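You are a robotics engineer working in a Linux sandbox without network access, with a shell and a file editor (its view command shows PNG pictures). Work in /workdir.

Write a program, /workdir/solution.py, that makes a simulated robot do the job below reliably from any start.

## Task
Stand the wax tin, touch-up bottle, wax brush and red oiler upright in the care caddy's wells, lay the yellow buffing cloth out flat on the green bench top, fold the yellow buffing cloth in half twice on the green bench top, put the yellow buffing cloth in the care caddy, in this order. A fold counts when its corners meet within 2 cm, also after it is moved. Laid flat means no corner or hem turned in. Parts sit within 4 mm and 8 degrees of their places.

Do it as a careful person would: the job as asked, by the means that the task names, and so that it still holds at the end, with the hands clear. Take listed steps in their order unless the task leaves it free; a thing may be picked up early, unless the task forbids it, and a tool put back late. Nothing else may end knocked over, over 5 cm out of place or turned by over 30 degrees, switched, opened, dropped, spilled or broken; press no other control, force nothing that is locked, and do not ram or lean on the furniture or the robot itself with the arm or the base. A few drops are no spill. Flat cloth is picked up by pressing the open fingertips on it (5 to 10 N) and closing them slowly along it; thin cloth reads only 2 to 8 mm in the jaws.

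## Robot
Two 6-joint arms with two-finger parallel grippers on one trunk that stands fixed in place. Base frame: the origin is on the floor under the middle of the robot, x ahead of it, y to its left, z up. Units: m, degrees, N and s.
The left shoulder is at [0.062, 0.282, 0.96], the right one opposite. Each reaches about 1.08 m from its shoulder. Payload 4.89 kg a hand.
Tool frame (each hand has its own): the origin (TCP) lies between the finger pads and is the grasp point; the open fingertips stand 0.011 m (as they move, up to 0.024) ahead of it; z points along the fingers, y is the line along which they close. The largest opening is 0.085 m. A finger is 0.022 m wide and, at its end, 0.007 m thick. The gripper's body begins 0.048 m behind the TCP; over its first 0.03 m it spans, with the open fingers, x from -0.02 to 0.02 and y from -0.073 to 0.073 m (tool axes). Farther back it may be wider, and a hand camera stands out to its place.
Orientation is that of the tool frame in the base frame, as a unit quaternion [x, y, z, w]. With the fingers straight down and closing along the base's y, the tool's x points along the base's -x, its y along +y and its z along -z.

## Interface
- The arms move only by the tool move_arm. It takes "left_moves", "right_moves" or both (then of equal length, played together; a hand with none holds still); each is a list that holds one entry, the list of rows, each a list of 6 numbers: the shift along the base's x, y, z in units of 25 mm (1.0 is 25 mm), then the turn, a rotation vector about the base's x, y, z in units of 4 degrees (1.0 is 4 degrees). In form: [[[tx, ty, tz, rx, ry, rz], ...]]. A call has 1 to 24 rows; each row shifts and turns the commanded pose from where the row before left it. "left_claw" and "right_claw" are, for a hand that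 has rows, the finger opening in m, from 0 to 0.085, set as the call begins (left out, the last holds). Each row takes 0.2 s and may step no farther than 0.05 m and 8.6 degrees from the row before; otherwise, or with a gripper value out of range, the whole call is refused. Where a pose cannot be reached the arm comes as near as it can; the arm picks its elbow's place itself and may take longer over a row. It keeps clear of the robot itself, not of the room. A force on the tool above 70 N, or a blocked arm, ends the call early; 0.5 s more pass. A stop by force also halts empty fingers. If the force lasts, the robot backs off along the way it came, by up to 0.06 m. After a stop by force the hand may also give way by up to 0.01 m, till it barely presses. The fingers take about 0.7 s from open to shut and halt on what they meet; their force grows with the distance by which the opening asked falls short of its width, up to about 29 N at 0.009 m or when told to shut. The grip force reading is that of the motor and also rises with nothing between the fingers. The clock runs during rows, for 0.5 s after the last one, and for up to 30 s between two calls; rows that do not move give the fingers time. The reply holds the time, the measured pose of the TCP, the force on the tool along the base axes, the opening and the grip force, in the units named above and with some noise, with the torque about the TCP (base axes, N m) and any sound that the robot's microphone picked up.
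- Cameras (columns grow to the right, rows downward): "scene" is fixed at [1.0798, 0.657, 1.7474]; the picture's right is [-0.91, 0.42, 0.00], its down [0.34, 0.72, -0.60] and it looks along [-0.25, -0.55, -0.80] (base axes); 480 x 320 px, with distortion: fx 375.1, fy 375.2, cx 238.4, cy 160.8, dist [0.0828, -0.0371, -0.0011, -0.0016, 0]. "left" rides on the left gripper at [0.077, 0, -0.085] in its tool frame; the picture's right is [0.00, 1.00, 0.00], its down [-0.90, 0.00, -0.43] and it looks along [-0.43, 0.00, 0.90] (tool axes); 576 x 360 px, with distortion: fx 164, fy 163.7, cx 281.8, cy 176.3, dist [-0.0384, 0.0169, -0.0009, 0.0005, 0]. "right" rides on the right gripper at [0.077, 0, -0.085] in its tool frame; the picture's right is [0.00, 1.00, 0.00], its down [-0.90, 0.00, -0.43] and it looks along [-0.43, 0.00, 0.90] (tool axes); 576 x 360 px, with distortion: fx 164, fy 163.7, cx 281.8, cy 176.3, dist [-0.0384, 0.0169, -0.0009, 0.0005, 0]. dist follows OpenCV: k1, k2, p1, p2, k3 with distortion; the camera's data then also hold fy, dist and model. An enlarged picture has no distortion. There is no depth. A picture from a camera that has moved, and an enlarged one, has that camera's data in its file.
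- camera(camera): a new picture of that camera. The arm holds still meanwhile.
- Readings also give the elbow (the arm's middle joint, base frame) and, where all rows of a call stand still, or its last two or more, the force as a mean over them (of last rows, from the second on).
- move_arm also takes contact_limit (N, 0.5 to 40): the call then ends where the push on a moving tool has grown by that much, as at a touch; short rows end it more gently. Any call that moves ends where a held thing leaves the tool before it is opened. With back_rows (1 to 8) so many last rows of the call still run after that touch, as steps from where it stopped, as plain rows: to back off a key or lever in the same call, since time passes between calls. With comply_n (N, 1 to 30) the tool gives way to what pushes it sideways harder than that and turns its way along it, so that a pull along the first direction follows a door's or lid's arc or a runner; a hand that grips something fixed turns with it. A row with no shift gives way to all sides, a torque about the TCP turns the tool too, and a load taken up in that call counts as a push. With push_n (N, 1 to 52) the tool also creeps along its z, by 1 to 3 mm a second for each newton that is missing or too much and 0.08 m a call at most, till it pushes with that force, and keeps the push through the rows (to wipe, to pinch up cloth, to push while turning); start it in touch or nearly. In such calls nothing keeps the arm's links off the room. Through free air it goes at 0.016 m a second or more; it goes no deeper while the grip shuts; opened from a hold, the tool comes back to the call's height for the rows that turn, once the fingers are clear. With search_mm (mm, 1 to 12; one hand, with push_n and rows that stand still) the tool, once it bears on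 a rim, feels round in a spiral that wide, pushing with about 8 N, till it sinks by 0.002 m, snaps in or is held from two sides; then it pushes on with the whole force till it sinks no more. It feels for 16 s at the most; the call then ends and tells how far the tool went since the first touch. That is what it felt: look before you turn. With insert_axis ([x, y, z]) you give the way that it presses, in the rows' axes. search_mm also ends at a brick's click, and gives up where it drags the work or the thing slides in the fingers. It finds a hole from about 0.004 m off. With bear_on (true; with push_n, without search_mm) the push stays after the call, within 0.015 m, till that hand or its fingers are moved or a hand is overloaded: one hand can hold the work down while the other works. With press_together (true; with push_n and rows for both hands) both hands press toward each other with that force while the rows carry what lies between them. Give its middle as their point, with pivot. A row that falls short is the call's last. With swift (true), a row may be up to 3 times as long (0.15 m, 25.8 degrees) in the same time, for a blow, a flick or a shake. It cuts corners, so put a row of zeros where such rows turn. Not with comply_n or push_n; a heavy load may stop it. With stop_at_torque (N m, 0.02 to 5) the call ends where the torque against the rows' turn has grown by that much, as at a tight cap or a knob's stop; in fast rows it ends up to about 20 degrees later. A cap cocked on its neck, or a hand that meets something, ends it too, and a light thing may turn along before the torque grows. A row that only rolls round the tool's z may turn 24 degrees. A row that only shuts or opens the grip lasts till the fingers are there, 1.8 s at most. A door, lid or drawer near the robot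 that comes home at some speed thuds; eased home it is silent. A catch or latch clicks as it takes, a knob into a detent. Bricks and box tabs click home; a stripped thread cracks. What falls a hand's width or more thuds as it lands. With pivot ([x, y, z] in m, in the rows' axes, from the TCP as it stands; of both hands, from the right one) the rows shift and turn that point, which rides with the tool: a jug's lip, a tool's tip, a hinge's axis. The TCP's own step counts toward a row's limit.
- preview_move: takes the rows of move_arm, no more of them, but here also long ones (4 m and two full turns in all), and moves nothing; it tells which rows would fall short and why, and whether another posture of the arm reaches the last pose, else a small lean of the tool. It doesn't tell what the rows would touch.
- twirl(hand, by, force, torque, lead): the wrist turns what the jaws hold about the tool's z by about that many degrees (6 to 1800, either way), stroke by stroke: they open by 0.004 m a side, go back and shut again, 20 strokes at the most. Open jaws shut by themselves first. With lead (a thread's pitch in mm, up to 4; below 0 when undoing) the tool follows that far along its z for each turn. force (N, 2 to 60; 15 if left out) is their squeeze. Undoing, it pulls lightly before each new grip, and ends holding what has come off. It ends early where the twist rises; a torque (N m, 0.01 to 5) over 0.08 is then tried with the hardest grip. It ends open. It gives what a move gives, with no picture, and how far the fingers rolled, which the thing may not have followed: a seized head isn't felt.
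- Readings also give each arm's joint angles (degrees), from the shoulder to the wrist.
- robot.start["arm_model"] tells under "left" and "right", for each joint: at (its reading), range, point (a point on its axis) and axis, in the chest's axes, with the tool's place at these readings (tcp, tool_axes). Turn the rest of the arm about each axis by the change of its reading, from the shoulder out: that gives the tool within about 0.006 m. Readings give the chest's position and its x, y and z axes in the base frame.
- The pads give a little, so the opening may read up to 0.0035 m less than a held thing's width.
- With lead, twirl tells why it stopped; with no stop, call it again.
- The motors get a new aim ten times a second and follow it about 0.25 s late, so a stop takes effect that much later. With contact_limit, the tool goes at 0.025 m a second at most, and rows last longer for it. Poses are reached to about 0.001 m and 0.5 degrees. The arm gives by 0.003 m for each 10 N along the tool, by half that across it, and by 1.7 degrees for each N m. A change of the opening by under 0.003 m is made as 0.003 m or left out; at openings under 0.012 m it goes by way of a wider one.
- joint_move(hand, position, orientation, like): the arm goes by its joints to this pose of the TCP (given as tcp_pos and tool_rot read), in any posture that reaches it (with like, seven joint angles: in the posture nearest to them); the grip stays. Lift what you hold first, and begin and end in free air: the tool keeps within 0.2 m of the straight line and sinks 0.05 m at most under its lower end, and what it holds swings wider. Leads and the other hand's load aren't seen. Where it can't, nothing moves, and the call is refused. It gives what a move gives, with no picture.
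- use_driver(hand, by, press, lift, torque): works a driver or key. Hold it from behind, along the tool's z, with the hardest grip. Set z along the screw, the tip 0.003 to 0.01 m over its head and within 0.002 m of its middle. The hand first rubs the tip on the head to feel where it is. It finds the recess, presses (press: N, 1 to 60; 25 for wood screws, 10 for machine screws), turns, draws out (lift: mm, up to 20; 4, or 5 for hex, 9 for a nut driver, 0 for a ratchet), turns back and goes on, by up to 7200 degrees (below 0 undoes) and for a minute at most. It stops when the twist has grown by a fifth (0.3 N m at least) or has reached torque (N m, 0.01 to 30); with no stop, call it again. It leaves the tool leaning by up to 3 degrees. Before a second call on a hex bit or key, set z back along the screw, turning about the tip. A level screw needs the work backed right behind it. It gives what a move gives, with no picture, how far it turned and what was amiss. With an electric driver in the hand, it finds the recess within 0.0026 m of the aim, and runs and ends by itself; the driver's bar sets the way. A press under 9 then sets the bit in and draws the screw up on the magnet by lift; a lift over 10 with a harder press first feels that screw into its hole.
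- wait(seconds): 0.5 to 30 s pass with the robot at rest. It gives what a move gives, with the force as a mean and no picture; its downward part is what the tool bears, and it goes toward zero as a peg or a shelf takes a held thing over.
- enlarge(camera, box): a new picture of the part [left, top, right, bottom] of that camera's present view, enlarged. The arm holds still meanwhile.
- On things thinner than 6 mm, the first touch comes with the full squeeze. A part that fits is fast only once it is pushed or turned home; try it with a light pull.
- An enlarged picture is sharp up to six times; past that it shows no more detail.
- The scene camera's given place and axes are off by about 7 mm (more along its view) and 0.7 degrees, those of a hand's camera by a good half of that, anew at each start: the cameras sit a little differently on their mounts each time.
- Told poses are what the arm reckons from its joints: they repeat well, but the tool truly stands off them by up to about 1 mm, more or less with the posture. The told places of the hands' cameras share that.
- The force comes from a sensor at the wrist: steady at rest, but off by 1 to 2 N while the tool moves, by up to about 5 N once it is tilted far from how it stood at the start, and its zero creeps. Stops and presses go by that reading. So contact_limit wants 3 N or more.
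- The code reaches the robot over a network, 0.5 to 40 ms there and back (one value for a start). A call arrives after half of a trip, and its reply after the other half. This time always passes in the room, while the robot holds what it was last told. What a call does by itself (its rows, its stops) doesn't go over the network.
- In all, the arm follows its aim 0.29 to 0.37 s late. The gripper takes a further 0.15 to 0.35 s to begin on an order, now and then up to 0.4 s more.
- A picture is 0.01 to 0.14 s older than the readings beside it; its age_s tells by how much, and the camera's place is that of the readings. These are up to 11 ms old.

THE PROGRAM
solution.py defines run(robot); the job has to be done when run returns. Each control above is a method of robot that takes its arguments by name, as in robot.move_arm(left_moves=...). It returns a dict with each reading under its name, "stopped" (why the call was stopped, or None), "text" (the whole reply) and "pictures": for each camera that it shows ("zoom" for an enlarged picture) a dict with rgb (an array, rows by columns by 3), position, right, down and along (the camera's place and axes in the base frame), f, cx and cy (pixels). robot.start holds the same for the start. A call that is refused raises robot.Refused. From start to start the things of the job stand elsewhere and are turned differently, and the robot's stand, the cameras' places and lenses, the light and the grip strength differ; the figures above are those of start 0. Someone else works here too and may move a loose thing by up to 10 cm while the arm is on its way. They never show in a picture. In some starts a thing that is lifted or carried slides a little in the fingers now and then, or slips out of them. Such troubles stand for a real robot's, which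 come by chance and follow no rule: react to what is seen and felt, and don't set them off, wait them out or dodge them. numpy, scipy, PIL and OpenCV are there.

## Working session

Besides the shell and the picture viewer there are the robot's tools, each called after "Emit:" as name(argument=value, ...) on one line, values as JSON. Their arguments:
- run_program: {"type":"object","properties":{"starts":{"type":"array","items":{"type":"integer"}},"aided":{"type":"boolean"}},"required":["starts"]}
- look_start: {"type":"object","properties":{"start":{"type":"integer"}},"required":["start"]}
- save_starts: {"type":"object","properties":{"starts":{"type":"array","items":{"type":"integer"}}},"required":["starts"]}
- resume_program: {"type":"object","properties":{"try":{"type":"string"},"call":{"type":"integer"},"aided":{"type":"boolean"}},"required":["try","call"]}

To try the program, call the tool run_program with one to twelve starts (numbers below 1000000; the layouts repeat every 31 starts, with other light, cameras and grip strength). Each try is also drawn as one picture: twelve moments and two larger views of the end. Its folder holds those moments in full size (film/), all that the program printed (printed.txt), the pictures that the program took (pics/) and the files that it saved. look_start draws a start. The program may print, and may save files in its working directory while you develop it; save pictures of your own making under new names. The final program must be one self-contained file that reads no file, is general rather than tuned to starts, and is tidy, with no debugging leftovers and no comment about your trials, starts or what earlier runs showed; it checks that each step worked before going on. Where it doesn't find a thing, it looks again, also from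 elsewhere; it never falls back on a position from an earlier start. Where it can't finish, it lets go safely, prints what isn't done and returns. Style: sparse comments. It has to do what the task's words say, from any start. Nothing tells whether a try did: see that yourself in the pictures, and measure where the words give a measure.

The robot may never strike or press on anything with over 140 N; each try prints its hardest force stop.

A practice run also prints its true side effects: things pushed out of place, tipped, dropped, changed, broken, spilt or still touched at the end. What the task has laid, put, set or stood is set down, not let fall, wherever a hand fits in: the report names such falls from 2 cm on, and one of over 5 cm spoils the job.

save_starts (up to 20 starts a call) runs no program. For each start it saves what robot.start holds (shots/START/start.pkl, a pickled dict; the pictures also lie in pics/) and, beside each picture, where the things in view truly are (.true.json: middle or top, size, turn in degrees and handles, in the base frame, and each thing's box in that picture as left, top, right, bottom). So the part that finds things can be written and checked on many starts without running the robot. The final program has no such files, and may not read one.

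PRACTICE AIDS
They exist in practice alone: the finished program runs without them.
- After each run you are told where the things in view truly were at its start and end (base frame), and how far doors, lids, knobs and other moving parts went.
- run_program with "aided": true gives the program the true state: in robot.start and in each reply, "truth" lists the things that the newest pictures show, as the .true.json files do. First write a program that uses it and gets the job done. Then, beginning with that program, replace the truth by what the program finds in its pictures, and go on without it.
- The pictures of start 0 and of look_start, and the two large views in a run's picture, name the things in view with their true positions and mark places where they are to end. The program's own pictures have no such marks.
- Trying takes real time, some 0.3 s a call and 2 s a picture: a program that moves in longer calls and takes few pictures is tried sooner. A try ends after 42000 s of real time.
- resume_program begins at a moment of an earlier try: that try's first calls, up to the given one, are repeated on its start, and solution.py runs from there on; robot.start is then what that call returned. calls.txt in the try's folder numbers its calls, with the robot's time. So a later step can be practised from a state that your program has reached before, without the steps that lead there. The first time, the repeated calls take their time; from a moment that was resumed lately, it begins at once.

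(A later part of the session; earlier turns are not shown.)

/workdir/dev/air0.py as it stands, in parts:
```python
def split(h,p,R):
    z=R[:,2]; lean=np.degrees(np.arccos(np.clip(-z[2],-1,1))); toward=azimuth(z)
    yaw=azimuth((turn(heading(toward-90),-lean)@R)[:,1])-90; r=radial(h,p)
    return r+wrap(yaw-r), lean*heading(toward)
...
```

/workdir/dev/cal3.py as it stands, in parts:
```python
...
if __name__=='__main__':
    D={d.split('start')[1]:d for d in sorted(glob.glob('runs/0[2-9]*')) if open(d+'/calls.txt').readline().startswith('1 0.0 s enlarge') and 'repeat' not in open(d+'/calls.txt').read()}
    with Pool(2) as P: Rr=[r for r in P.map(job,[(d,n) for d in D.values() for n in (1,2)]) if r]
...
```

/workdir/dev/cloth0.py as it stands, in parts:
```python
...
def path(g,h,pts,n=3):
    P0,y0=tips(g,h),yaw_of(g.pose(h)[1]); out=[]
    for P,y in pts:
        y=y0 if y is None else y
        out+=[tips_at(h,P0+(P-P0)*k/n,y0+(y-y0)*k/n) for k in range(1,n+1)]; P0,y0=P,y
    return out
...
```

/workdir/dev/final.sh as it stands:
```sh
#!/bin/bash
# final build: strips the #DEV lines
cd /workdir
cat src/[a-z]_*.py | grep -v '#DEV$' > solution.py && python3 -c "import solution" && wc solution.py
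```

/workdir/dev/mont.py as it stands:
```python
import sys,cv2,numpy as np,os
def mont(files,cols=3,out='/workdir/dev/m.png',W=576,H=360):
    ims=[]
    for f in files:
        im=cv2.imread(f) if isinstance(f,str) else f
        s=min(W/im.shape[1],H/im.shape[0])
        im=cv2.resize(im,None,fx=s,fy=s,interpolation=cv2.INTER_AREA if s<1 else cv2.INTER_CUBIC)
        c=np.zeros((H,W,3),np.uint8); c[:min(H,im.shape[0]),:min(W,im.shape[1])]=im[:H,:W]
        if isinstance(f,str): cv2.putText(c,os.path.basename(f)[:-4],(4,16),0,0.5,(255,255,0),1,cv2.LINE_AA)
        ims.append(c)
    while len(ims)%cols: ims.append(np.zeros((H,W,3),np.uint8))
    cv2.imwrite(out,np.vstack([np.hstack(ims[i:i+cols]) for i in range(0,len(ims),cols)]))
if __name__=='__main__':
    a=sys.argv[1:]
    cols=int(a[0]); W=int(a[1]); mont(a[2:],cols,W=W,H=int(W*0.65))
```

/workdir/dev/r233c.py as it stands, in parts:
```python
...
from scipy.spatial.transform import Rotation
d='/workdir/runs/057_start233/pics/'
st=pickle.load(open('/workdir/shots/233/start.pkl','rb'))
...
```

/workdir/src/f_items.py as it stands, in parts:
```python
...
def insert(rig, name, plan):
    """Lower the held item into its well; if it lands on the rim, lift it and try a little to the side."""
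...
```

Emit:
run_program(starts=[226,227,228,229,230,231,232,233,234,235,236,237], aided=true)

```text
start 226: the program ran to its end; ended at 3301 s after 1896 calls; force stops 0; side effects: ck cloth is still touched; picture: runs/059_start226/film.png
truly, at the start (base frame, m): care caddy middle [0.933, -0.214, 0.753], turned 37.0 degrees; small wax tin middle [0.722, 0.098, 0.76], turned 61.0 degrees; touch-up bottle middle [0.762, 0.314, 0.783], turned 17.0 degrees; wax brush middle [0.701, -0.064, 0.782], turned 42.0 degrees; red oiler middle [0.691, 0.215, 0.782], turned 10.0 degrees; yellow buffing cloth middle [0.894, 0.184, 0.764], its own corners [[0.834, 0.174, 0.741], [0.879, 0.087, 0.741], [0.845, 0.163, 0.775], [0.899, 0.312, 0.741]], 18% lying open; green bench top top [0.92, -0.125, 0.74], turned -90.0 degrees; care caddy top [0.956, -0.244, 0.746], turned 37.0 degrees; model drawer middle [0.704, 0.545, 0.765], turned -93.0 degrees; bed slat middle [0.89, 0.488, 0.753], turned -90.0 degrees; bed slat middle [0.89, 0.529, 0.753], turned -90.0 degrees; bed slat middle [0.89, 0.57, 0.753], turned -90.0 degrees; slat rest middle [0.89, 0.59, 0.745], turned -90.0 degrees
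truly, at the end (base frame, m): care caddy middle [0.934, -0.214, 0.753], turned 37.0 degrees; small wax tin middle [0.808, -0.172, 0.766], turned 61.0 degrees; touch-up bottle middle [0.862, -0.13, 0.789], turned 8.0 degrees; wax brush middle [0.903, -0.099, 0.788], turned 46.0 degrees; red oiler middle [0.94, -0.072, 0.788], turned 7.0 degrees; yellow buffing cloth middle [0.681, 0.193, 0.747], its own corners [[0.662, -0.045, 0.764], [0.736, 0.2, 0.753], [0.65, 0.429, 0.748], [0.762, 0.196, 0.746]], 31% lying open; green bench top top [0.92, -0.125, 0.74], turned -90.0 degrees; care caddy top [0.956, -0.244, 0.746], turned 37.0 degrees; bed slat middle [0.89, 0.488, 0.753], turned -90.0 degrees; bed slat middle [0.89, 0.529, 0.753], turned -90.0 degrees; bed slat middle [0.89, 0.57, 0.753], turned -90.0 degrees; model drawer middle [0.704, 0.545, 0.765], turned -93.0 degrees; slat rest middle [0.89, 0.59, 0.745], turned -90.0 degrees; bed slat middle [0.89, 0.611, 0.753], turned -90.0 degrees

start 227: the program ran to its end; ended at 1299 s after 759 calls; force stops 0; side effects: none; picture: runs/059_start227/film.png
truly, at the start (base frame, m): care caddy middle [0.831, -0.372, 0.753], turned -36.0 degrees; small wax tin middle [0.846, 0.018, 0.76], turned -49.0 degrees; touch-up bottle middle [0.757, 0.028, 0.783], turned -37.0 degrees; wax brush middle [0.759, 0.363, 0.782], turned -8.0 degrees; red oiler middle [0.767, 0.174, 0.782], turned -37.0 degrees; yellow buffing cloth middle [0.907, 0.193, 0.765], its own corners [[0.851, 0.197, 0.741], [0.902, 0.104, 0.741], [0.864, 0.191, 0.786], [0.911, 0.332, 0.745]], 17% lying open; green bench top top [0.92, -0.125, 0.74], turned -90.0 degrees; care caddy top [0.808, -0.402, 0.746], turned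 -36.0 degrees; model drawer middle [0.704, 0.545, 0.765], turned -93.0 degrees
truly, at the end (base frame, m): care caddy middle [0.831, -0.372, 0.753], turned -36.0 degrees; small wax tin middle [0.835, -0.239, 0.766], turned -57.0 degrees; touch-up bottle middle [0.889, -0.278, 0.789], turned -50.0 degrees; wax brush middle [0.931, -0.309, 0.787], turned -21.0 degrees; red oiler middle [0.968, -0.336, 0.788], turned -61.0 degrees; yellow buffing cloth middle [0.808, -0.407, 0.749], its own corners [[0.697, -0.418, 0.749], [0.697, -0.425, 0.749], [0.699, -0.427, 0.751], [0.694, -0.423, 0.747]], 27% lying open; green bench top top [0.92, -0.125, 0.74], turned -90.0 degrees; care caddy top [0.808, -0.402, 0.746], turned -36.0 degrees; model drawer middle [0.704, 0.545, 0.765], turned -93.0 degrees; model drawer middle [0.704, 0.675, 0.765], turned -88.0 degrees

start 228: the program ran to its end; ended at 1857 s after 1039 calls; force stops 0; side effects: none; picture: runs/059_start228/film.png
truly, at the start (base frame, m): care caddy middle [0.868, -0.242, 0.753], turned 89.0 degrees; small wax tin middle [0.826, -0.013, 0.76], turned -117.0 degrees; touch-up bottle middle [0.738, 0.192, 0.783], turned 128.0 degrees; wax brush middle [0.691, -0.019, 0.782], turned -140.0 degrees; red oiler middle [0.652, 0.28, 0.782], turned -151.0 degrees; yellow buffing cloth middle [0.895, 0.303, 0.762], its own corners [[0.836, 0.298, 0.741], [0.887, 0.195, 0.741], [0.844, 0.275, 0.769], [0.878, 0.447, 0.741]], 17% lying open; green bench top top [0.92, -0.075, 0.74], turned -90.0 degrees; care caddy top [0.906, -0.242, 0.746], turned 89.0 degrees; model drawer middle [0.704, 0.595, 0.765], turned -93.0 degrees; bed slat middle [0.89, 0.538, 0.753], turned -90.0 degrees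; bed slat middle [0.89, 0.579, 0.753], turned -90.0 degrees; bed slat middle [0.89, 0.62, 0.753], turned -90.0 degrees; slat rest middle [0.89, 0.64, 0.745], turned -90.0 degrees; model drawer middle [0.704, 0.725, 0.765], turned -88.0 degrees; bed slat middle [0.89, 0.661, 0.753], turned -90.0 degrees
truly, at the end (base frame, m): care caddy middle [0.868, -0.242, 0.753], turned 89.0 degrees; small wax tin middle [0.757, -0.315, 0.766], turned -125.0 degrees; touch-up bottle middle [0.759, -0.249, 0.789], turned 157.0 degrees; wax brush middle [0.759, -0.196, 0.788], turned -134.0 degrees; red oiler middle [0.76, -0.15, 0.788], turned -115.0 degrees; yellow buffing cloth middle [0.902, -0.249, 0.749], its own corners [[0.823, -0.165, 0.747], [0.829, -0.164, 0.748], [0.824, -0.164, 0.75], [0.823, -0.177, 0.753]], 27% lying open; green bench top top [0.92, -0.075, 0.74], turned -90.0 degrees; care caddy top [0.906, -0.243, 0.746], turned 89.0 degrees; model drawer middle [0.704, 0.595, 0.765], turned -93.0 degrees; model drawer middle [0.704, 0.725, 0.765], turned -88.0 degrees

start 229: the program ran to its end; ended at 1390 s after 834 calls; force stops 0; side effects: ck cloth on the floor; picture: runs/059_start229/film.png
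truly, at the start (base frame, m): care caddy middle [0.832, -0.276, 0.753], turned 90.0 degrees; small wax tin middle [0.759, 0.349, 0.76], turned 11.0 degrees; touch-up bottle middle [0.695, 0.1, 0.783], turned 85.0 degrees; wax brush middle [0.646, 0.299, 0.782], turned -101.0 degrees; red oiler middle [0.856, 0.054, 0.782], turned -167.0 degrees; yellow buffing cloth middle [0.909, 0.189, 0.762], its own corners [[0.855, 0.174, 0.741], [0.949, 0.091, 0.741], [0.87, 0.139, 0.778], [0.866, 0.309, 0.741]], 18% lying open; green bench top top [0.92, -0.125, 0.74], turned -90.0 degrees; care caddy top [0.87, -0.276, 0.746], turned 90.0 degrees; model drawer middle [0.704, 0.545, 0.765], turned -93.0 degrees; bed slat middle [0.89, 0.488, 0.753], turned -90.0 degrees
truly, at the end (base frame, m): care caddy middle [0.832, -0.276, 0.753], turned 90.0 degrees; small wax tin middle [0.724, -0.351, 0.766], turned -35.0 degrees; touch-up bottle middle [0.722, -0.286, 0.789], turned 115.0 degrees; wax brush middle [0.722, -0.232, 0.788], turned -58.0 degrees; red oiler middle [0.722, -0.186, 0.788], turned -131.0 degrees; yellow buffing cloth middle [0.582, -0.035, 0.013], its own corners [[0.621, 0.09, 0.001], [0.584, -0.035, 0.005], [0.653, -0.211, 0.013], [0.503, 0.001, 0.001]], 23% lying open; green bench top top [0.92, -0.125, 0.74], turned -90.0 degrees; care caddy top [0.87, -0.276, 0.746], turned 90.0 degrees; model drawer middle [0.704, 0.545, 0.765], turned -93.0 degrees; model drawer middle [0.704, 0.675, 0.765], turned -88.0 degrees
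Stopped because the cloth is not in view. Not done: folding the cloth and putting it in the caddy.

start 230: the program ran to its end; ended at 3301 s after 1878 calls; force stops 0; side effects: ck cloth is still touched; picture: runs/059_start230/film.png
truly, at the start (base frame, m): care caddy middle [0.817, -0.195, 0.753], turned 131.0 degrees; small wax tin middle [0.734, 0.127, 0.76], turned -34.0 degrees; touch-up bottle middle [0.721, 0.038, 0.783], turned -175.0 degrees; wax brush middle [0.851, 0.054, 0.782], turned 114.0 degrees; red oiler middle [0.763, 0.254, 0.782], turned 47.0 degrees; yellow buffing cloth middle [0.91, 0.214, 0.763], its own corners [[0.853, 0.205, 0.741], [0.927, 0.114, 0.744], [0.871, 0.175, 0.781], [0.887, 0.33, 0.742]], 17% lying open; green bench top top [0.92, -0.125, 0.74], turned -90.0 degrees; care caddy top [0.846, -0.17, 0.746], turned 131.0 degrees; model drawer middle [0.704, 0.545, 0.765], turned -93.0 degrees; bed slat middle [0.89, 0.488, 0.753], turned -90.0 degrees
truly, at the end (base frame, m): care caddy middle [0.817, -0.195, 0.753], turned 131.0 degrees; small wax tin middle [0.783, -0.322, 0.766], turned -65.0 degrees; touch-up bottle middle [0.738, -0.273, 0.789], turned 180.0 degrees; wax brush middle [0.704, -0.233, 0.787], turned 87.0 degrees; red oiler middle [0.673, -0.198, 0.788], turned -21.0 degrees; yellow buffing cloth middle [0.79, 0.196, 0.741], its own corners [[0.627, 0.022, 0.741], [0.947, 0.052, 0.741], [0.954, 0.368, 0.741], [0.617, 0.359, 0.741]], 100% lying open; green bench top top [0.92, -0.125, 0.74], turned -90.0 degrees; care caddy top [0.846, -0.17, 0.746], turned 131.0 degrees

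start 231: the program ran to its end; ended at 2942 s after 1744 calls; force stops 0; side effects: none; picture: runs/059_start231/film.png
truly, at the start (base frame, m): care caddy middle [0.832, -0.354, 0.753], turned -119.0 degrees; small wax tin middle [0.792, -0.115, 0.76], turned -56.0 degrees; touch-up bottle middle [0.699, -0.078, 0.783], turned -128.0 degrees; wax brush middle [0.782, 0.05, 0.782], turned 86.0 degrees; red oiler middle [0.786, 0.26, 0.782], turned 74.0 degrees; yellow buffing cloth middle [0.918, 0.18, 0.764], its own corners [[0.876, 0.187, 0.741], [0.917, 0.08, 0.741], [0.866, 0.148, 0.766], [0.898, 0.266, 0.744]], 15% lying open; green bench top top [0.92, -0.125, 0.74], turned -90.0 degrees; care caddy top [0.799, -0.336, 0.746], turned -119.0 degrees
truly, at the end (base frame, m): care caddy middle [0.832, -0.355, 0.753], turned -119.0 degrees; small wax tin middle [0.964, -0.344, 0.766], turned -63.0 degrees; touch-up bottle middle [0.932, -0.402, 0.789], turned -123.0 degrees; wax brush middle [0.906, -0.448, 0.788], turned 101.0 degrees; red oiler middle [0.883, -0.487, 0.788], turned 36.0 degrees; yellow buffing cloth middle [0.798, -0.338, 0.749], its own corners [[0.691, -0.364, 0.752], [0.688, -0.362, 0.75], [0.688, -0.362, 0.749], [0.685, -0.367, 0.747]], 27% lying open; green bench top top [0.92, -0.125, 0.74], turned -90.0 degrees; care caddy top [0.799, -0.336, 0.746], turned -119.0 degrees; model drawer middle [0.704, 0.545, 0.765], turned -93.0 degrees; model drawer middle [0.704, 0.675, 0.765], turned -88.0 degrees

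start 232: the program ran to its end; ended at 1274 s after 784 calls; force stops 0; side effects: none; picture: runs/059_start232/film.png
truly, at the start (base frame, m): care caddy middle [0.861, -0.429, 0.753], turned -37.0 degrees; small wax tin middle [0.86, -0.169, 0.76], turned 70.0 degrees; touch-up bottle middle [0.76, 0.156, 0.783], turned -45.0 degrees; wax brush middle [0.7, -0.121, 0.782], turned 146.0 degrees; red oiler middle [0.665, 0.299, 0.782], turned 167.0 degrees; yellow buffing cloth middle [0.936, 0.176, 0.765], its own corners [[0.894, 0.171, 0.741], [0.932, 0.073, 0.741], [0.884, 0.14, 0.762], [0.912, 0.257, 0.741]], 16% lying open; green bench top top [0.92, -0.125, 0.74], turned -90.0 degrees; care caddy top [0.838, -0.459, 0.746], turned -37.0 degrees
truly, at the end (base frame, m): care caddy middle [0.861, -0.429, 0.753], turned -37.0 degrees; small wax tin middle [0.867, -0.296, 0.766], turned 61.0 degrees; touch-up bottle middle [0.92, -0.336, 0.789], turned -59.0 degrees; wax brush middle [0.962, -0.368, 0.788], turned 137.0 degrees; red oiler middle [0.999, -0.396, 0.788], turned 119.0 degrees; yellow buffing cloth middle [0.839, -0.464, 0.751], its own corners [[0.722, -0.48, 0.747], [0.734, -0.465, 0.756], [0.724, -0.471, 0.75], [0.728, -0.467, 0.749]], 26% lying open; green bench top top [0.92, -0.125, 0.74], turned -90.0 degrees; care caddy top [0.838, -0.459, 0.746], turned -37.0 degrees; model drawer middle [0.704, 0.546, 0.765], turned -93.0 degrees; model drawer middle [0.704, 0.675, 0.765], turned -88.0 degrees

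start 233: the program ran to its end; ended at 2694 s after 1575 calls; force stops 0; side effects: none; picture: runs/059_start233/film.png
truly, at the start (base frame, m): care caddy middle [0.932, -0.419, 0.753], turned 113.0 degrees; small wax tin middle [0.698, -0.165, 0.76], turned -55.0 degrees; touch-up bottle middle [0.742, 0.36, 0.783], turned 56.0 degrees; wax brush middle [0.643, 0.26, 0.782], turned -170.0 degrees; red oiler middle [0.755, 0.22, 0.782], turned -10.0 degrees; yellow buffing cloth middle [0.889, 0.203, 0.766], its own corners [[0.824, 0.195, 0.741], [0.891, 0.103, 0.741], [0.843, 0.183, 0.771], [0.859, 0.303, 0.741]], 16% lying open; green bench top top [0.92, -0.125, 0.74], turned -90.0 degrees; care caddy top [0.967, -0.404, 0.746], turned 113.0 degrees; model drawer middle [0.704, 0.545, 0.765], turned -93.0 degrees
truly, at the end (base frame, m): care caddy middle [0.932, -0.419, 0.753], turned 113.0 degrees; small wax tin middle [0.86, -0.531, 0.766], turned -65.0 degrees; touch-up bottle middle [0.833, -0.468, 0.789], turned -59.0 degrees; wax brush middle [0.813, -0.421, 0.788], turned 175.0 degrees; red oiler middle [0.794, -0.377, 0.788], turned -82.0 degrees; yellow buffing cloth middle [0.963, -0.411, 0.749], its own corners [[0.857, -0.37, 0.75], [0.855, -0.368, 0.747], [0.863, -0.376, 0.755], [0.862, -0.369, 0.757]], 26% lying open; green bench top top [0.92, -0.125, 0.74], turned -90.0 degrees; care caddy top [0.967, -0.404, 0.746], turned 113.0 degrees; model drawer middle [0.704, 0.545, 0.765], turned -93.0 degrees; model drawer middle [0.704, 0.675, 0.765], turned -88.0 degrees

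start 234: the program ran to its end; ended at 1474 s after 883 calls; force stops 0; side effects: none; picture: runs/059_start234/film.png
truly, at the start (base frame, m): care caddy middle [0.89, -0.252, 0.753], turned -89.0 degrees; small wax tin middle [0.648, -0.071, 0.76], turned -40.0 degrees; touch-up bottle middle [0.825, -0.062, 0.783], turned -91.0 degrees; wax brush middle [0.746, -0.075, 0.782], turned -94.0 degrees; red oiler middle [0.685, 0.309, 0.782], turned -77.0 degrees; yellow buffing cloth middle [0.904, 0.139, 0.762], its own corners [[0.872, 0.147, 0.741], [0.926, 0.049, 0.741], [0.868, 0.122, 0.756], [0.864, 0.209, 0.746]], 17% lying open; green bench top top [0.92, -0.125, 0.74], turned -90.0 degrees; care caddy top [0.852, -0.252, 0.746], turned -89.0 degrees; model drawer middle [0.704, 0.546, 0.765], turned -93.0 degrees; bed slat middle [0.89, 0.488, 0.753], turned -90.0 degrees; bed slat middle [0.89, 0.529, 0.753], turned -90.0 degrees
truly, at the end (base frame, m): care caddy middle [0.89, -0.252, 0.753], turned -89.0 degrees; small wax tin middle [0.998, -0.175, 0.766], turned -44.0 degrees; touch-up bottle middle [1.0, -0.242, 0.789], turned -53.0 degrees; wax brush middle [1.002, -0.294, 0.788], turned -61.0 degrees; red oiler middle [1.001, -0.341, 0.788], turned -72.0 degrees; yellow buffing cloth middle [0.85, -0.254, 0.749], its own corners [[0.772, -0.172, 0.749], [0.768, -0.172, 0.747], [0.772, -0.177, 0.751], [0.773, -0.172, 0.75]], 25% lying open; green bench top top [0.92, -0.125, 0.74], turned -90.0 degrees; care caddy top [0.852, -0.253, 0.746], turned -89.0 degrees; model drawer middle [0.704, 0.546, 0.765], turned -93.0 degrees; model drawer middle [0.704, 0.675, 0.765], turned -88.0 degrees

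start 235: the program ran to its end; ended at 2643 s after 1514 calls; force stops 0; side effects: none; picture: runs/059_start235/film.png
truly, at the start (base frame, m): care caddy middle [0.847, -0.395, 0.753], turned 133.0 degrees; small wax tin middle [0.88, -0.025, 0.76], turned 170.0 degrees; touch-up bottle middle [0.705, -0.035, 0.783], turned 72.0 degrees; wax brush middle [0.679, 0.321, 0.782], turned 65.0 degrees; red oiler middle [0.746, 0.161, 0.782], turned -6.0 degrees; yellow buffing cloth middle [0.823, 0.239, 0.763], its own corners [[0.752, 0.214, 0.741], [0.835, 0.15, 0.741], [0.823, 0.174, 0.778], [0.805, 0.37, 0.741]], 19% lying open; green bench top top [0.92, -0.125, 0.74], turned -90.0 degrees; care caddy top [0.875, -0.369, 0.746], turned 133.0 degrees; model drawer middle [0.704, 0.545, 0.765], turned -93.0 degrees
truly, at the end (base frame, m): care caddy middle [0.847, -0.395, 0.753], turned 133.0 degrees; small wax tin middle [0.819, -0.527, 0.766], turned 165.0 degrees; touch-up bottle middle [0.772, -0.477, 0.789], turned 56.0 degrees; wax brush middle [0.736, -0.438, 0.788], turned 10.0 degrees; red oiler middle [0.704, -0.404, 0.788], turned -68.0 degrees; yellow buffing cloth middle [0.875, -0.378, 0.752], its own corners [[0.759, -0.367, 0.748], [0.765, -0.361, 0.751], [0.764, -0.362, 0.753], [0.775, -0.373, 0.76]], 26% lying open; green bench top top [0.92, -0.125, 0.74], turned -90.0 degrees; care caddy top [0.875, -0.369, 0.746], turned 133.0 degrees; model drawer middle [0.704, 0.545, 0.765], turned -93.0 degrees; model drawer middle [0.704, 0.675, 0.765], turned -88.0 degrees

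start 236: the program ran to its end; ended at 3298 s after 1883 calls; force stops 0; side effects: none; picture: runs/059_start236/film.png
truly, at the start (base frame, m): care caddy middle [0.947, -0.358, 0.753], turned 164.0 degrees; small wax tin middle [0.71, -0.165, 0.76], turned -71.0 degrees; touch-up bottle middle [0.83, -0.086, 0.783], turned 26.0 degrees; wax brush middle [0.73, 0.232, 0.782], turned -140.0 degrees; red oiler middle [0.743, 0.287, 0.782], turned -67.0 degrees; yellow buffing cloth middle [0.897, 0.164, 0.763], its own corners [[0.844, 0.163, 0.741], [0.893, 0.059, 0.741], [0.843, 0.109, 0.764], [0.879, 0.271, 0.741]], 17% lying open; green bench top top [0.92, -0.125, 0.74], turned -90.0 degrees; care caddy top [0.957, -0.321, 0.746], turned 164.0 degrees
truly, at the end (base frame, m): care caddy middle [0.947, -0.358, 0.753], turned 164.0 degrees; small wax tin middle [0.988, -0.484, 0.766], turned -74.0 degrees; touch-up bottle middle [0.924, -0.465, 0.789], turned 19.0 degrees; wax brush middle [0.872, -0.451, 0.788], turned -177.0 degrees; red oiler middle [0.828, -0.439, 0.788], turned -79.0 degrees; yellow buffing cloth middle [0.959, -0.327, 0.749], its own corners [[0.86, -0.38, 0.749], [0.86, -0.375, 0.75], [0.864, -0.378, 0.753], [0.859, -0.384, 0.747]], 27% lying open; green bench top top [0.92, -0.125, 0.74], turned -90.0 degrees; care caddy top [0.957, -0.321, 0.746], turned 164.0 degrees; model drawer middle [0.704, 0.545, 0.765], turned -93.0 degrees; model drawer middle [0.704, 0.675, 0.765], turned -88.0 degrees

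start 237: the program ran to its end; ended at 414 s after 303 calls; force stops 0; side effects: ck cloth on the floor; picture: runs/059_start237/film.png
truly, at the start (base frame, m): care caddy middle [0.916, -0.217, 0.753], turned 143.0 degrees; small wax tin middle [0.741, 0.021, 0.76], turned 6.0 degrees; touch-up bottle middle [0.685, 0.181, 0.783], turned 95.0 degrees; wax brush middle [0.779, 0.101, 0.782], turned -126.0 degrees; red oiler middle [0.678, 0.296, 0.782], turned 26.0 degrees; yellow buffing cloth middle [0.826, 0.278, 0.764], its own corners [[0.756, 0.277, 0.741], [0.798, 0.184, 0.741], [0.761, 0.255, 0.766], [0.907, 0.399, 0.742]], 17% lying open; green bench top top [0.92, -0.075, 0.74], turned -90.0 degrees; care caddy top [0.939, -0.186, 0.746], turned 143.0 degrees
truly, at the end (base frame, m): care caddy middle [0.916, -0.217, 0.753], turned 143.0 degrees; small wax tin middle [0.91, -0.35, 0.766], turned -12.0 degrees; touch-up bottle middle [0.858, -0.31, 0.789], turned 68.0 degrees; wax brush middle [0.814, -0.278, 0.788], turned -133.0 degrees; red oiler middle [0.777, -0.251, 0.788], turned -33.0 degrees; yellow buffing cloth middle [0.586, 0.076, 0.013], its own corners [[0.62, -0.105, 0.001], [0.611, 0.112, 0.026], [0.571, 0.018, 0.005], [0.581, 0.135, 0.006]], 20% lying open; green bench top top [0.92, -0.075, 0.74], turned -90.0 degrees; care caddy top [0.939, -0.186, 0.746], turned 143.0 degrees; model drawer middle [0.704, 0.595, 0.765], turned -93.0 degrees; model drawer middle [0.704, 0.725, 0.765], turned -88.0 degrees
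Stopped because the cloth is not in view. Not done: folding the cloth and putting it in the caddy.
```

```bash
cd /workdir; bash dev/final.sh; for s in 226 227 228 229 230 231 232 233 234 235 236 237; do echo "== $s rounds $(grep -c ^ROUND runs/059_start$s/log.txt): $(grep -E '^(TROUBLE|FLAT|CHECK|PASSED|STOWED|ITEMS)|gap |layers' runs/059_start$s/log.txt | sed 's/TROUBLE /!/; s/\.0//g; s/  */ /g; s/\(gap [0-9]*\).*/\1/' | cut -c1-60 | uniq | tr '\n' ';')"; done; grep -h ^mount runs/059*/log.txt | head -24
```

```text
 2035 12394 94422 solution.py
== 226 rounds 26: ITEMS DONE 121 127.3;FLAT 319; gap 2; gap 10;CHECK 443 693.6; layers [0, 0, 0, 0, 0, 6, 4, 5];PASSED;!forced redo;!too much of the cloth hangs over the edge;!the hands hold the cloth too close together;!the corner is not where it was;!the hands hold the cloth too close together;FLAT 1445; gap 4; gap 14;CHECK 1582 2749.8; layers [20, 0, 12, 0, 0, 0, 0, 18];!the corners of the fold have come apart;!the hands hold the cloth too close together;!the arms would meet at [0.71 0.1 0.84];
== 227 rounds 7: ITEMS DONE 153 172.9;!the corner is not where it was;FLAT 330; gap 8; gap 7;CHECK 451 735; layers [0, 5, 7, 0, 0, 6, 5, 8];PASSED;!forced redo;FLAT 635; gap 4; gap 10;CHECK 756 1295.8; layers [7, 0, 0, 5, 7, 0, 0, 7];PASSED;STOWED 758;
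== 228 rounds 13: !the fingers met something over the wax tin;!the red oiler has slid in the fingers;ITEMS DONE 161 211.9;!the hands hold the cloth too close together;!the arms would meet at [0.71 07 0.87];!the arms would meet at [0.7 08 0.87];!lost on trial lift;FLAT 915; gap 3; gap 17;CHECK 1036 1851.9; layers [9, 0, 0, 6, 8, 0, 0, 0];PASSED;STOWED 1038;
== 229 rounds 8: ITEMS DONE 133 140.5;!the hands hold the cloth too close together;FLAT 382; gap 16;!the corners of the fold do not meet;!the cloth does not lie as it should;!the hands hold the cloth too close together;!the cloth is not in view;
== 230 rounds 25: !stopped in row 3 (right hand): the held thing left the tool;ITEMS DONE 146 167.9;FLAT 316; gap 4; gap 15;!the corners of the fold do not meet;!the cloth does not lie as it should;!lost on trial lift;!too much of the cloth hangs over the edge;!the hands hold the cloth too close together;!lost on trial lift;!the hands hold the cloth too close together;!too much of the cloth hangs over the edge;!the hands hold the cloth too close together;!lost on trial lift;FLAT 1457; gap 2; gap 23;!the corners of the fold do not meet;!the cloth does not lie as it should;!the arms would meet at [0.72 0.12 0.85];
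== 231 rounds 23: ITEMS DONE 139 144.5;!the arms would meet at [ 0.59 -0. 15];!the arms would meet at [0.7 06 0.87];FLAT 884; gap 5;!the cloth has caught on the finger;!the cloth cannot be folded and stowed;FLAT 1214; gap 1; gap 12;CHECK 1335 2230.2; layers [17, 4, 4, 5, 8, 0, 0, 8];!the corners of the fold have come apart;FLAT 1620; gap 4; gap 7;CHECK 1741 2938; layers [5, 4, 0, 5, 7, 0, 0, 5];PASSED;STOWED 1743;
== 232 rounds 8: ITEMS DONE 133 135.8;FLAT 388; gap 4; gap 10;CHECK 509 777.5; layers [15, 5, 0, 5, 8, 0, 0, 12];PASSED;!forced redo;FLAT 660; gap 3; gap 9;CHECK 781 1270.2; layers [6, 5, 0, 7, 8, 0, 0, 16];PASSED;STOWED 783;
== 233 rounds 18: !the wax tin is not where it was;!the wax brush has slid in the fingers;ITEMS DONE 192 220.1;FLAT 357; gap 4; gap 7;CHECK 478 731.6; layers [13, 4, 0, 7, 7, 0, 0, 5];PASSED;!forced redo;FLAT 861; gap 11;!the corners of the fold do not meet;!the cloth does not lie as it should;!the arms would meet at [0.68 04 0.87];!the hands hold the cloth too close together;FLAT 1451; gap 4; gap 7;CHECK 1572 2690.8; layers [10, 4, 5, 7, 6, 0, 0, 6];PASSED;STOWED 1574;
== 234 rounds 8: ITEMS DONE 131 130.5;FLAT 278; gap 4; gap 10;CHECK 399 608.4; layers [8, 0, 0, 6, 5, 0, 0, 0];PASSED;!forced redo;!the hands hold the cloth too close together;FLAT 759; gap 6; gap 8;CHECK 880 1470.2; layers [6, 5, 0, 8, 8, 0, 0, 6];PASSED;STOWED 882;
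== 235 rounds 18: ITEMS DONE 149 148.5;!the hands hold the cloth too close together;FLAT 500; gap 6; gap 12;CHECK 621 1007.6; layers [0, 5, 7, 0, 0, 0, 21, 0];!the corners of the fold have come apart;!the hands hold the cloth too close together;FLAT 1390; gap 7; gap 13;CHECK 1511 2639.4; layers [16, 4, 0, 6, 10, 0, 0, 4];PASSED;STOWED 1513;
== 236 rounds 24: !the red oiler has slid in the fingers;ITEMS DONE 178 192.8;FLAT 411; gap 3; gap 14;!the corners of the fold do not meet;!the cloth does not lie as it should;!the hands hold the cloth too close together;!the cloth is not in view;FLAT 1338;!the fold has not come out square;!the cloth does not lie as it should;!the arms would meet at [0.73 05 0.85];FLAT 1756; gap 7; gap 11;CHECK 1880 3293.3; layers [6, 4, 0, 7, 8, 0, 0, 5];PASSED;STOWED 1882;
== 237 rounds 5: ITEMS DONE 133 141.8;!the cloth is not in view;!the left hand cannot get at the corner at [ 0.82 -0.3 0.74];!the left hand cannot get at the corner at [ 0.81 -0.33 0.74;!the cloth is not in view;!the left hand cannot get at the corner at [ 0.83 -0.32 0.74;!the cloth is not in view;
mount left [[4.3, 3.1, 1.7, -2.0], [4.2, 3.3, 1.6, -0.8], [4.1, 3.3, 1.8, -3.2]]
mount right [[-0.3, -4.4, 5.6, 9.3], [-0.2, -4.3, 5.4, 9.3], [-0.3, -4.4, 5.4, 8.9]]
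mount left [[-1.7, -2.7, 7.0, 1.6], [-1.5, -2.6, 7.2, -1.1], [-1.7, -2.8, 7.0, 0.5]]
mount right [[-1.9, 0.3, -0.5, -3.2], [-2.0, 0.5, -0.6, -3.0], [-2.0, 0.2, -0.5, -4.2]]
mount left [[-0.6, 2.7, 4.3, 6.1], [-0.8, 2.8, 4.2, 4.8], [-0.4, 2.7, 3.9, 5.5]]
mount right [[1.2, -0.4, -6.7, 5.6], [1.0, -0.3, -6.9, 7.8], [1.0, -0.2, -6.6, 7.2]]
mount left [[-3.5, -2.9, 8.0, -7.2], [-3.6, -3.0, 7.9, -8.1], [-3.7, -2.9, 8.2, -7.5]]
mount right [[-0.7, -1.1, -2.7, 8.0], [-0.3, -0.9, -2.9, 8.0], [-0.2, -1.0, -3.1, 8.4]]
mount left [[2.5, 5.0, 0.4, 5.8], [3.3, 4.4, -1.4, 8.0], [2.4, 4.6, 0.3, 5.0]]
mount right [[0.2, -2.4, -2.3, 1.4], [-0.0, -2.5, -2.6, -0.2], [0.3, -2.6, -2.5, 0.3]]
mount left [[-2.6, 3.2, 3.7, 7.0], [-2.1, 3.1, 2.3, 10.0], [-2.8, 3.3, 3.8, 6.1]]
mount right [[4.8, 1.0, -3.8, 11.6], [4.2, 0.8, -2.9, 2.8], [3.9, 0.7, -2.8, 2.4]]
mount left [[-4.9, 3.6, 2.3, 8.8], [-4.7, 3.9, 2.0, 8.2], [-4.7, 3.7, 2.2, 8.6]]
mount right [[0.2, -0.5, -3.9, -6.0], [0.5, -0.4, -3.6, -5.6], [0.6, -0.2, -3.8, -5.6]]
mount left [[0.5, -0.6, -3.9, 1.9], [0.6, -0.6, -3.9, 4.4], [0.8, -0.6, -3.8, 4.5]]
mount right [[-0.1, 3.3, -14.8, 6.3], [0.1, 3.4, -14.7, 5.6], [0.1, 3.1, -14.7, 5.7]]
mount left [[-0.2, 3.3, 9.9, -0.9], [-0.4, 3.0, 9.5, -1.9], [-0.5, 3.3, 9.6, -2.5]]
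mount right [[-1.7, 0.1, -6.8, -7.5], [-2.0, 0.5, -6.9, -10.1], [-1.9, 0.5, -6.9, -8.0]]
mount left [[3.7, 2.2, -5.3, 7.0], [3.3, 2.0, -5.2, 5.7], [3.5, 2.2, -5.3, 7.4]]
mount right [[1.1, -0.4, -0.3, 3.7], [1.0, -0.2, -0.7, 3.3], [1.0, -0.2, -0.7, 4.1]]
mount left [[-2.0, 1.2, -8.6, 3.3], [-2.4, 1.0, -8.9, 5.0], [-2.3, 1.1, -8.8, 4.3]]
mount right [[2.9, 1.8, -8.3, 2.1], [2.7, 1.8, -8.4, 1.9], [2.8, 1.5, -8.2, 1.8]]
mount left [[3.5, 4.3, -1.7, 3.5], [3.6, 4.5, -1.6, 4.3], [3.5, 4.2, -1.7, 2.2]]
mount right [[0.5, -0.3, -5.8, 1.8], [0.8, 0.1, -5.9, -1.2], [0.7, -0.4, -5.9, -0.3]]
```

```bash
cd /workdir; for s in 229 237; do echo == $s; grep -v 'not in view' runs/059_start$s/log.txt | tail -32 | cut -c1-230; done
```

```text
== 229
   cloth [[721, 115, 157], [744, -95, 362], [803, 92, 173], [751, 318, 338]] 0.27 top 365 t=1051/3451
   cloth [[695, 102, 1], [631, -94, 20], [749, 85, 7], [631, 317, 4]] 0.44 top 36 t=1058/3483
   corner left [0.748 0.084] az 177 angle 89 flaw 1.8 true 2 off [1. 1. 5.]
   pinch left 0.0080 lean 0
   taut 0.180 0.0036 0.0024 yaws -119 82 F -4.2 3.2
   cloth [[738, 101, 89], [746, -1, 354], [794, 214, 358], [755, 255, 117]] 0.14 top 372 t=1079/3596
TROUBLE the hands hold the cloth too close together
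   cloth [[786, 77, 1], [829, 82, 1], [822, 204, 4], [766, 182, 1]] 0.17 top 69 t=1099/3662
ROUND 3 call 663
   shape [182.  93. 130. 165.] blunt 24 skew 43 area 0.161
   corner left [0.843 0.076] az 173 angle 100 flaw 2.8 true 1 off [-14.   6.  -1.]
   pinch left 0.0041 lean 0
   hangs 0.324 left
   cloth [[779, -22, 255], [738, -3, 470], [759, 7, 248], [754, -42, 152]] 0.11 top 497 t=1119/3744
   corner right [0.714 0.007] az 75 angle 90 flaw 1.9 true 3 off [-0.  0.  8.]
   pinch right 0.0027 lean 0
   hangs 0.361 right
   cloth [[812, 263, 268], [688, 222, 116], [807, 204, 214], [743, 227, 482]] 0.12 top 502 t=1154/3867
   corner left [0.656 0.213] az -42 angle 76 flaw 4.0 true 1 off [ 13. -10.  -1.]
   pinch left 0.0056 lean 0
   hangs 0.340 left
   cloth [[750, -18, 274], [761, -3, 473], [719, -75, 238], [689, -62, 147]] 0.14 top 501 t=1186/3973
   corner right [ 0.699 -0.015] az 80 angle 92 flaw 2.3 true 3 off [0. 1. 9.]
   pinch right 0.0024 lean 0
   hangs 0.380 right
   cloth [[773, 218, 261], [737, 305, 110], [773, 206, 192], [746, 227, 482]] 0.12 top 504 t=1218/4070
   corner left [0.717 0.247] az -63 angle 109 flaw 3.8 true 1 off [6. 2. 8.]
   pinch left 0.0041 lean 0
   taut 0.377 0.0024 0.0024 yaws -18 45 F -3.0 1.5
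   cloth [[821, 118, 184], [747, 325, 349], [711, 106, 181], [770, -98, 359]] 0.4 top 369 t=1247/4210
   cloth [[581, 183, -33], [570, 21, -308], [559, -146, -212], [659, -95, 16]] 0.18 top 25 t=1254/4247
real 4384
== 237
   corner left [0.905 0.401] az -102 angle 84 flaw 1.6 true 3 off [ 2. -2. -0.]
   pinch left 0.0033 lean 0
   hangs 0.339 left
   cloth [[751, 138, 211], [796, 64, 121], [697, 110, 289], [730, 134, 500]] 0.14 top 508 t=167/241
   corner right [0.822 0.115] az 113 angle 93 flaw 1.1 true 1 off [ 0. -1.  5.]
   pinch right 0.0041 lean 15
   hangs 0.366 right
   cloth [[732, 292, 200], [719, 294, 466], [679, 332, 256], [819, 300, 97]] 0.13 top 498 t=199/345
   corner left [0.828 0.296] az -106 angle 93 flaw 1.3 true 3 off [ 1. -2.  6.]
   pinch left 0.0070 lean 0
   taut 0.413 0.0022 0.003 yaws -42 65 F -4.4 5.0
   cloth [[727, 206, 182], [745, -8, 364], [714, 264, 297], [745, 460, 355]] 0.36 top 380 t=237/555
   cloth [[629, 179, 1], [640, -3, 26], [581, 229, 0], [628, 388, 5]] 0.46 top 39 t=244/600
   cloth [[620, -105, -739], [611, 112, -714], [571, 18, -735], [581, 135, -734]] 0.2 top -692 t=274/671
ROUND 2 call 208
TROUBLE the left hand cannot get at the corner at [ 0.82 -0.3   0.74]
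   cloth [[620, -105, -739], [611, 112, -714], [571, 18, -735], [581, 135, -734]] 0.2 top -692 t=285/680
ROUND 3 call 216
TROUBLE the left hand cannot get at the corner at [ 0.81 -0.33  0.74]
   cloth [[620, -105, -739], [611, 112, -714], [571, 18, -735], [581, 135, -734]] 0.2 top -692 t=296/688
ROUND 4 call 224
TROUBLE the left hand cannot get at the corner at [ 0.81 -0.33  0.74]
   cloth [[620, -105, -739], [611, 112, -714], [571, 18, -735], [581, 135, -734]] 0.2 top -692 t=316/704
ROUND 6 call 238
TROUBLE the left hand cannot get at the corner at [ 0.83 -0.32  0.74]
TROUBLE the left hand cannot get at the corner at [ 0.83 -0.32  0.74]
   cloth [[620, -105, -739], [611, 112, -714], [571, 18, -735], [581, 135, -734]] 0.2 top -692 t=331/714
   cloth [[620, -105, -739], [611, 112, -714], [571, 18, -735], [581, 135, -734]] 0.2 top -692 t=350/729
   cloth [[620, -105, -739], [611, 112, -714], [571, 18, -735], [581, 135, -734]] 0.2 top -692 t=367/742
   cloth [[620, -105, -739], [611, 112, -714], [571, 18, -735], [581, 135, -734]] 0.2 top -692 t=384/755
   cloth [[620, -105, -739], [611, 112, -714], [571, 18, -735], [581, 135, -734]] 0.2 top -692 t=401/768
real 777
```

```bash
cd /workdir; cat > dev/scenes.py <<'E'
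import sys,glob; sys.path.insert(0,'/workdir/dev')
import cv2, numpy as np
from mont import mont
def pics(r):
    r='/workdir/runs/'+r.replace('_','_start'); en=[(int(l.split()[0]),float(l.split()[1])) for l in open(r+'/calls.txt') if l[0].isdigit() and l.split()[-1] in ('enlarge','camera')]
    Z=sorted([f for f in glob.glob(r+'/pics/*.png') if not f.split('/')[-1].startswith('000')],key=lambda f:int(f.split('/')[-1].split('_')[0])); en=en[-len(Z):]
    return [(n,t,f) for (n,t),f in zip(en,Z)]
if __name__=='__main__':
    ims=[]
    for a in sys.argv[1:]:
        r,t0,t1=a.split(':')
        for n,t,f in pics(r):
            if float(t0)<=t<=float(t1):
                im=cv2.imread(f); s=min(460/im.shape[1],310/im.shape[0]); im=cv2.resize(im,None,fx=s,fy=s); cv2.putText(im,'%s@%d t%d'%(r[-3:],n,t),(4,18),0,.5,(255,0,0),2); ims.append(im)
    mont(ims+[0*ims[0]]*(-len(ims)%4),4,W=460,H=310)
E
python3 dev/scenes.py 059_229:1246:1270 059_237:236:275
```

```text
(no output)
```

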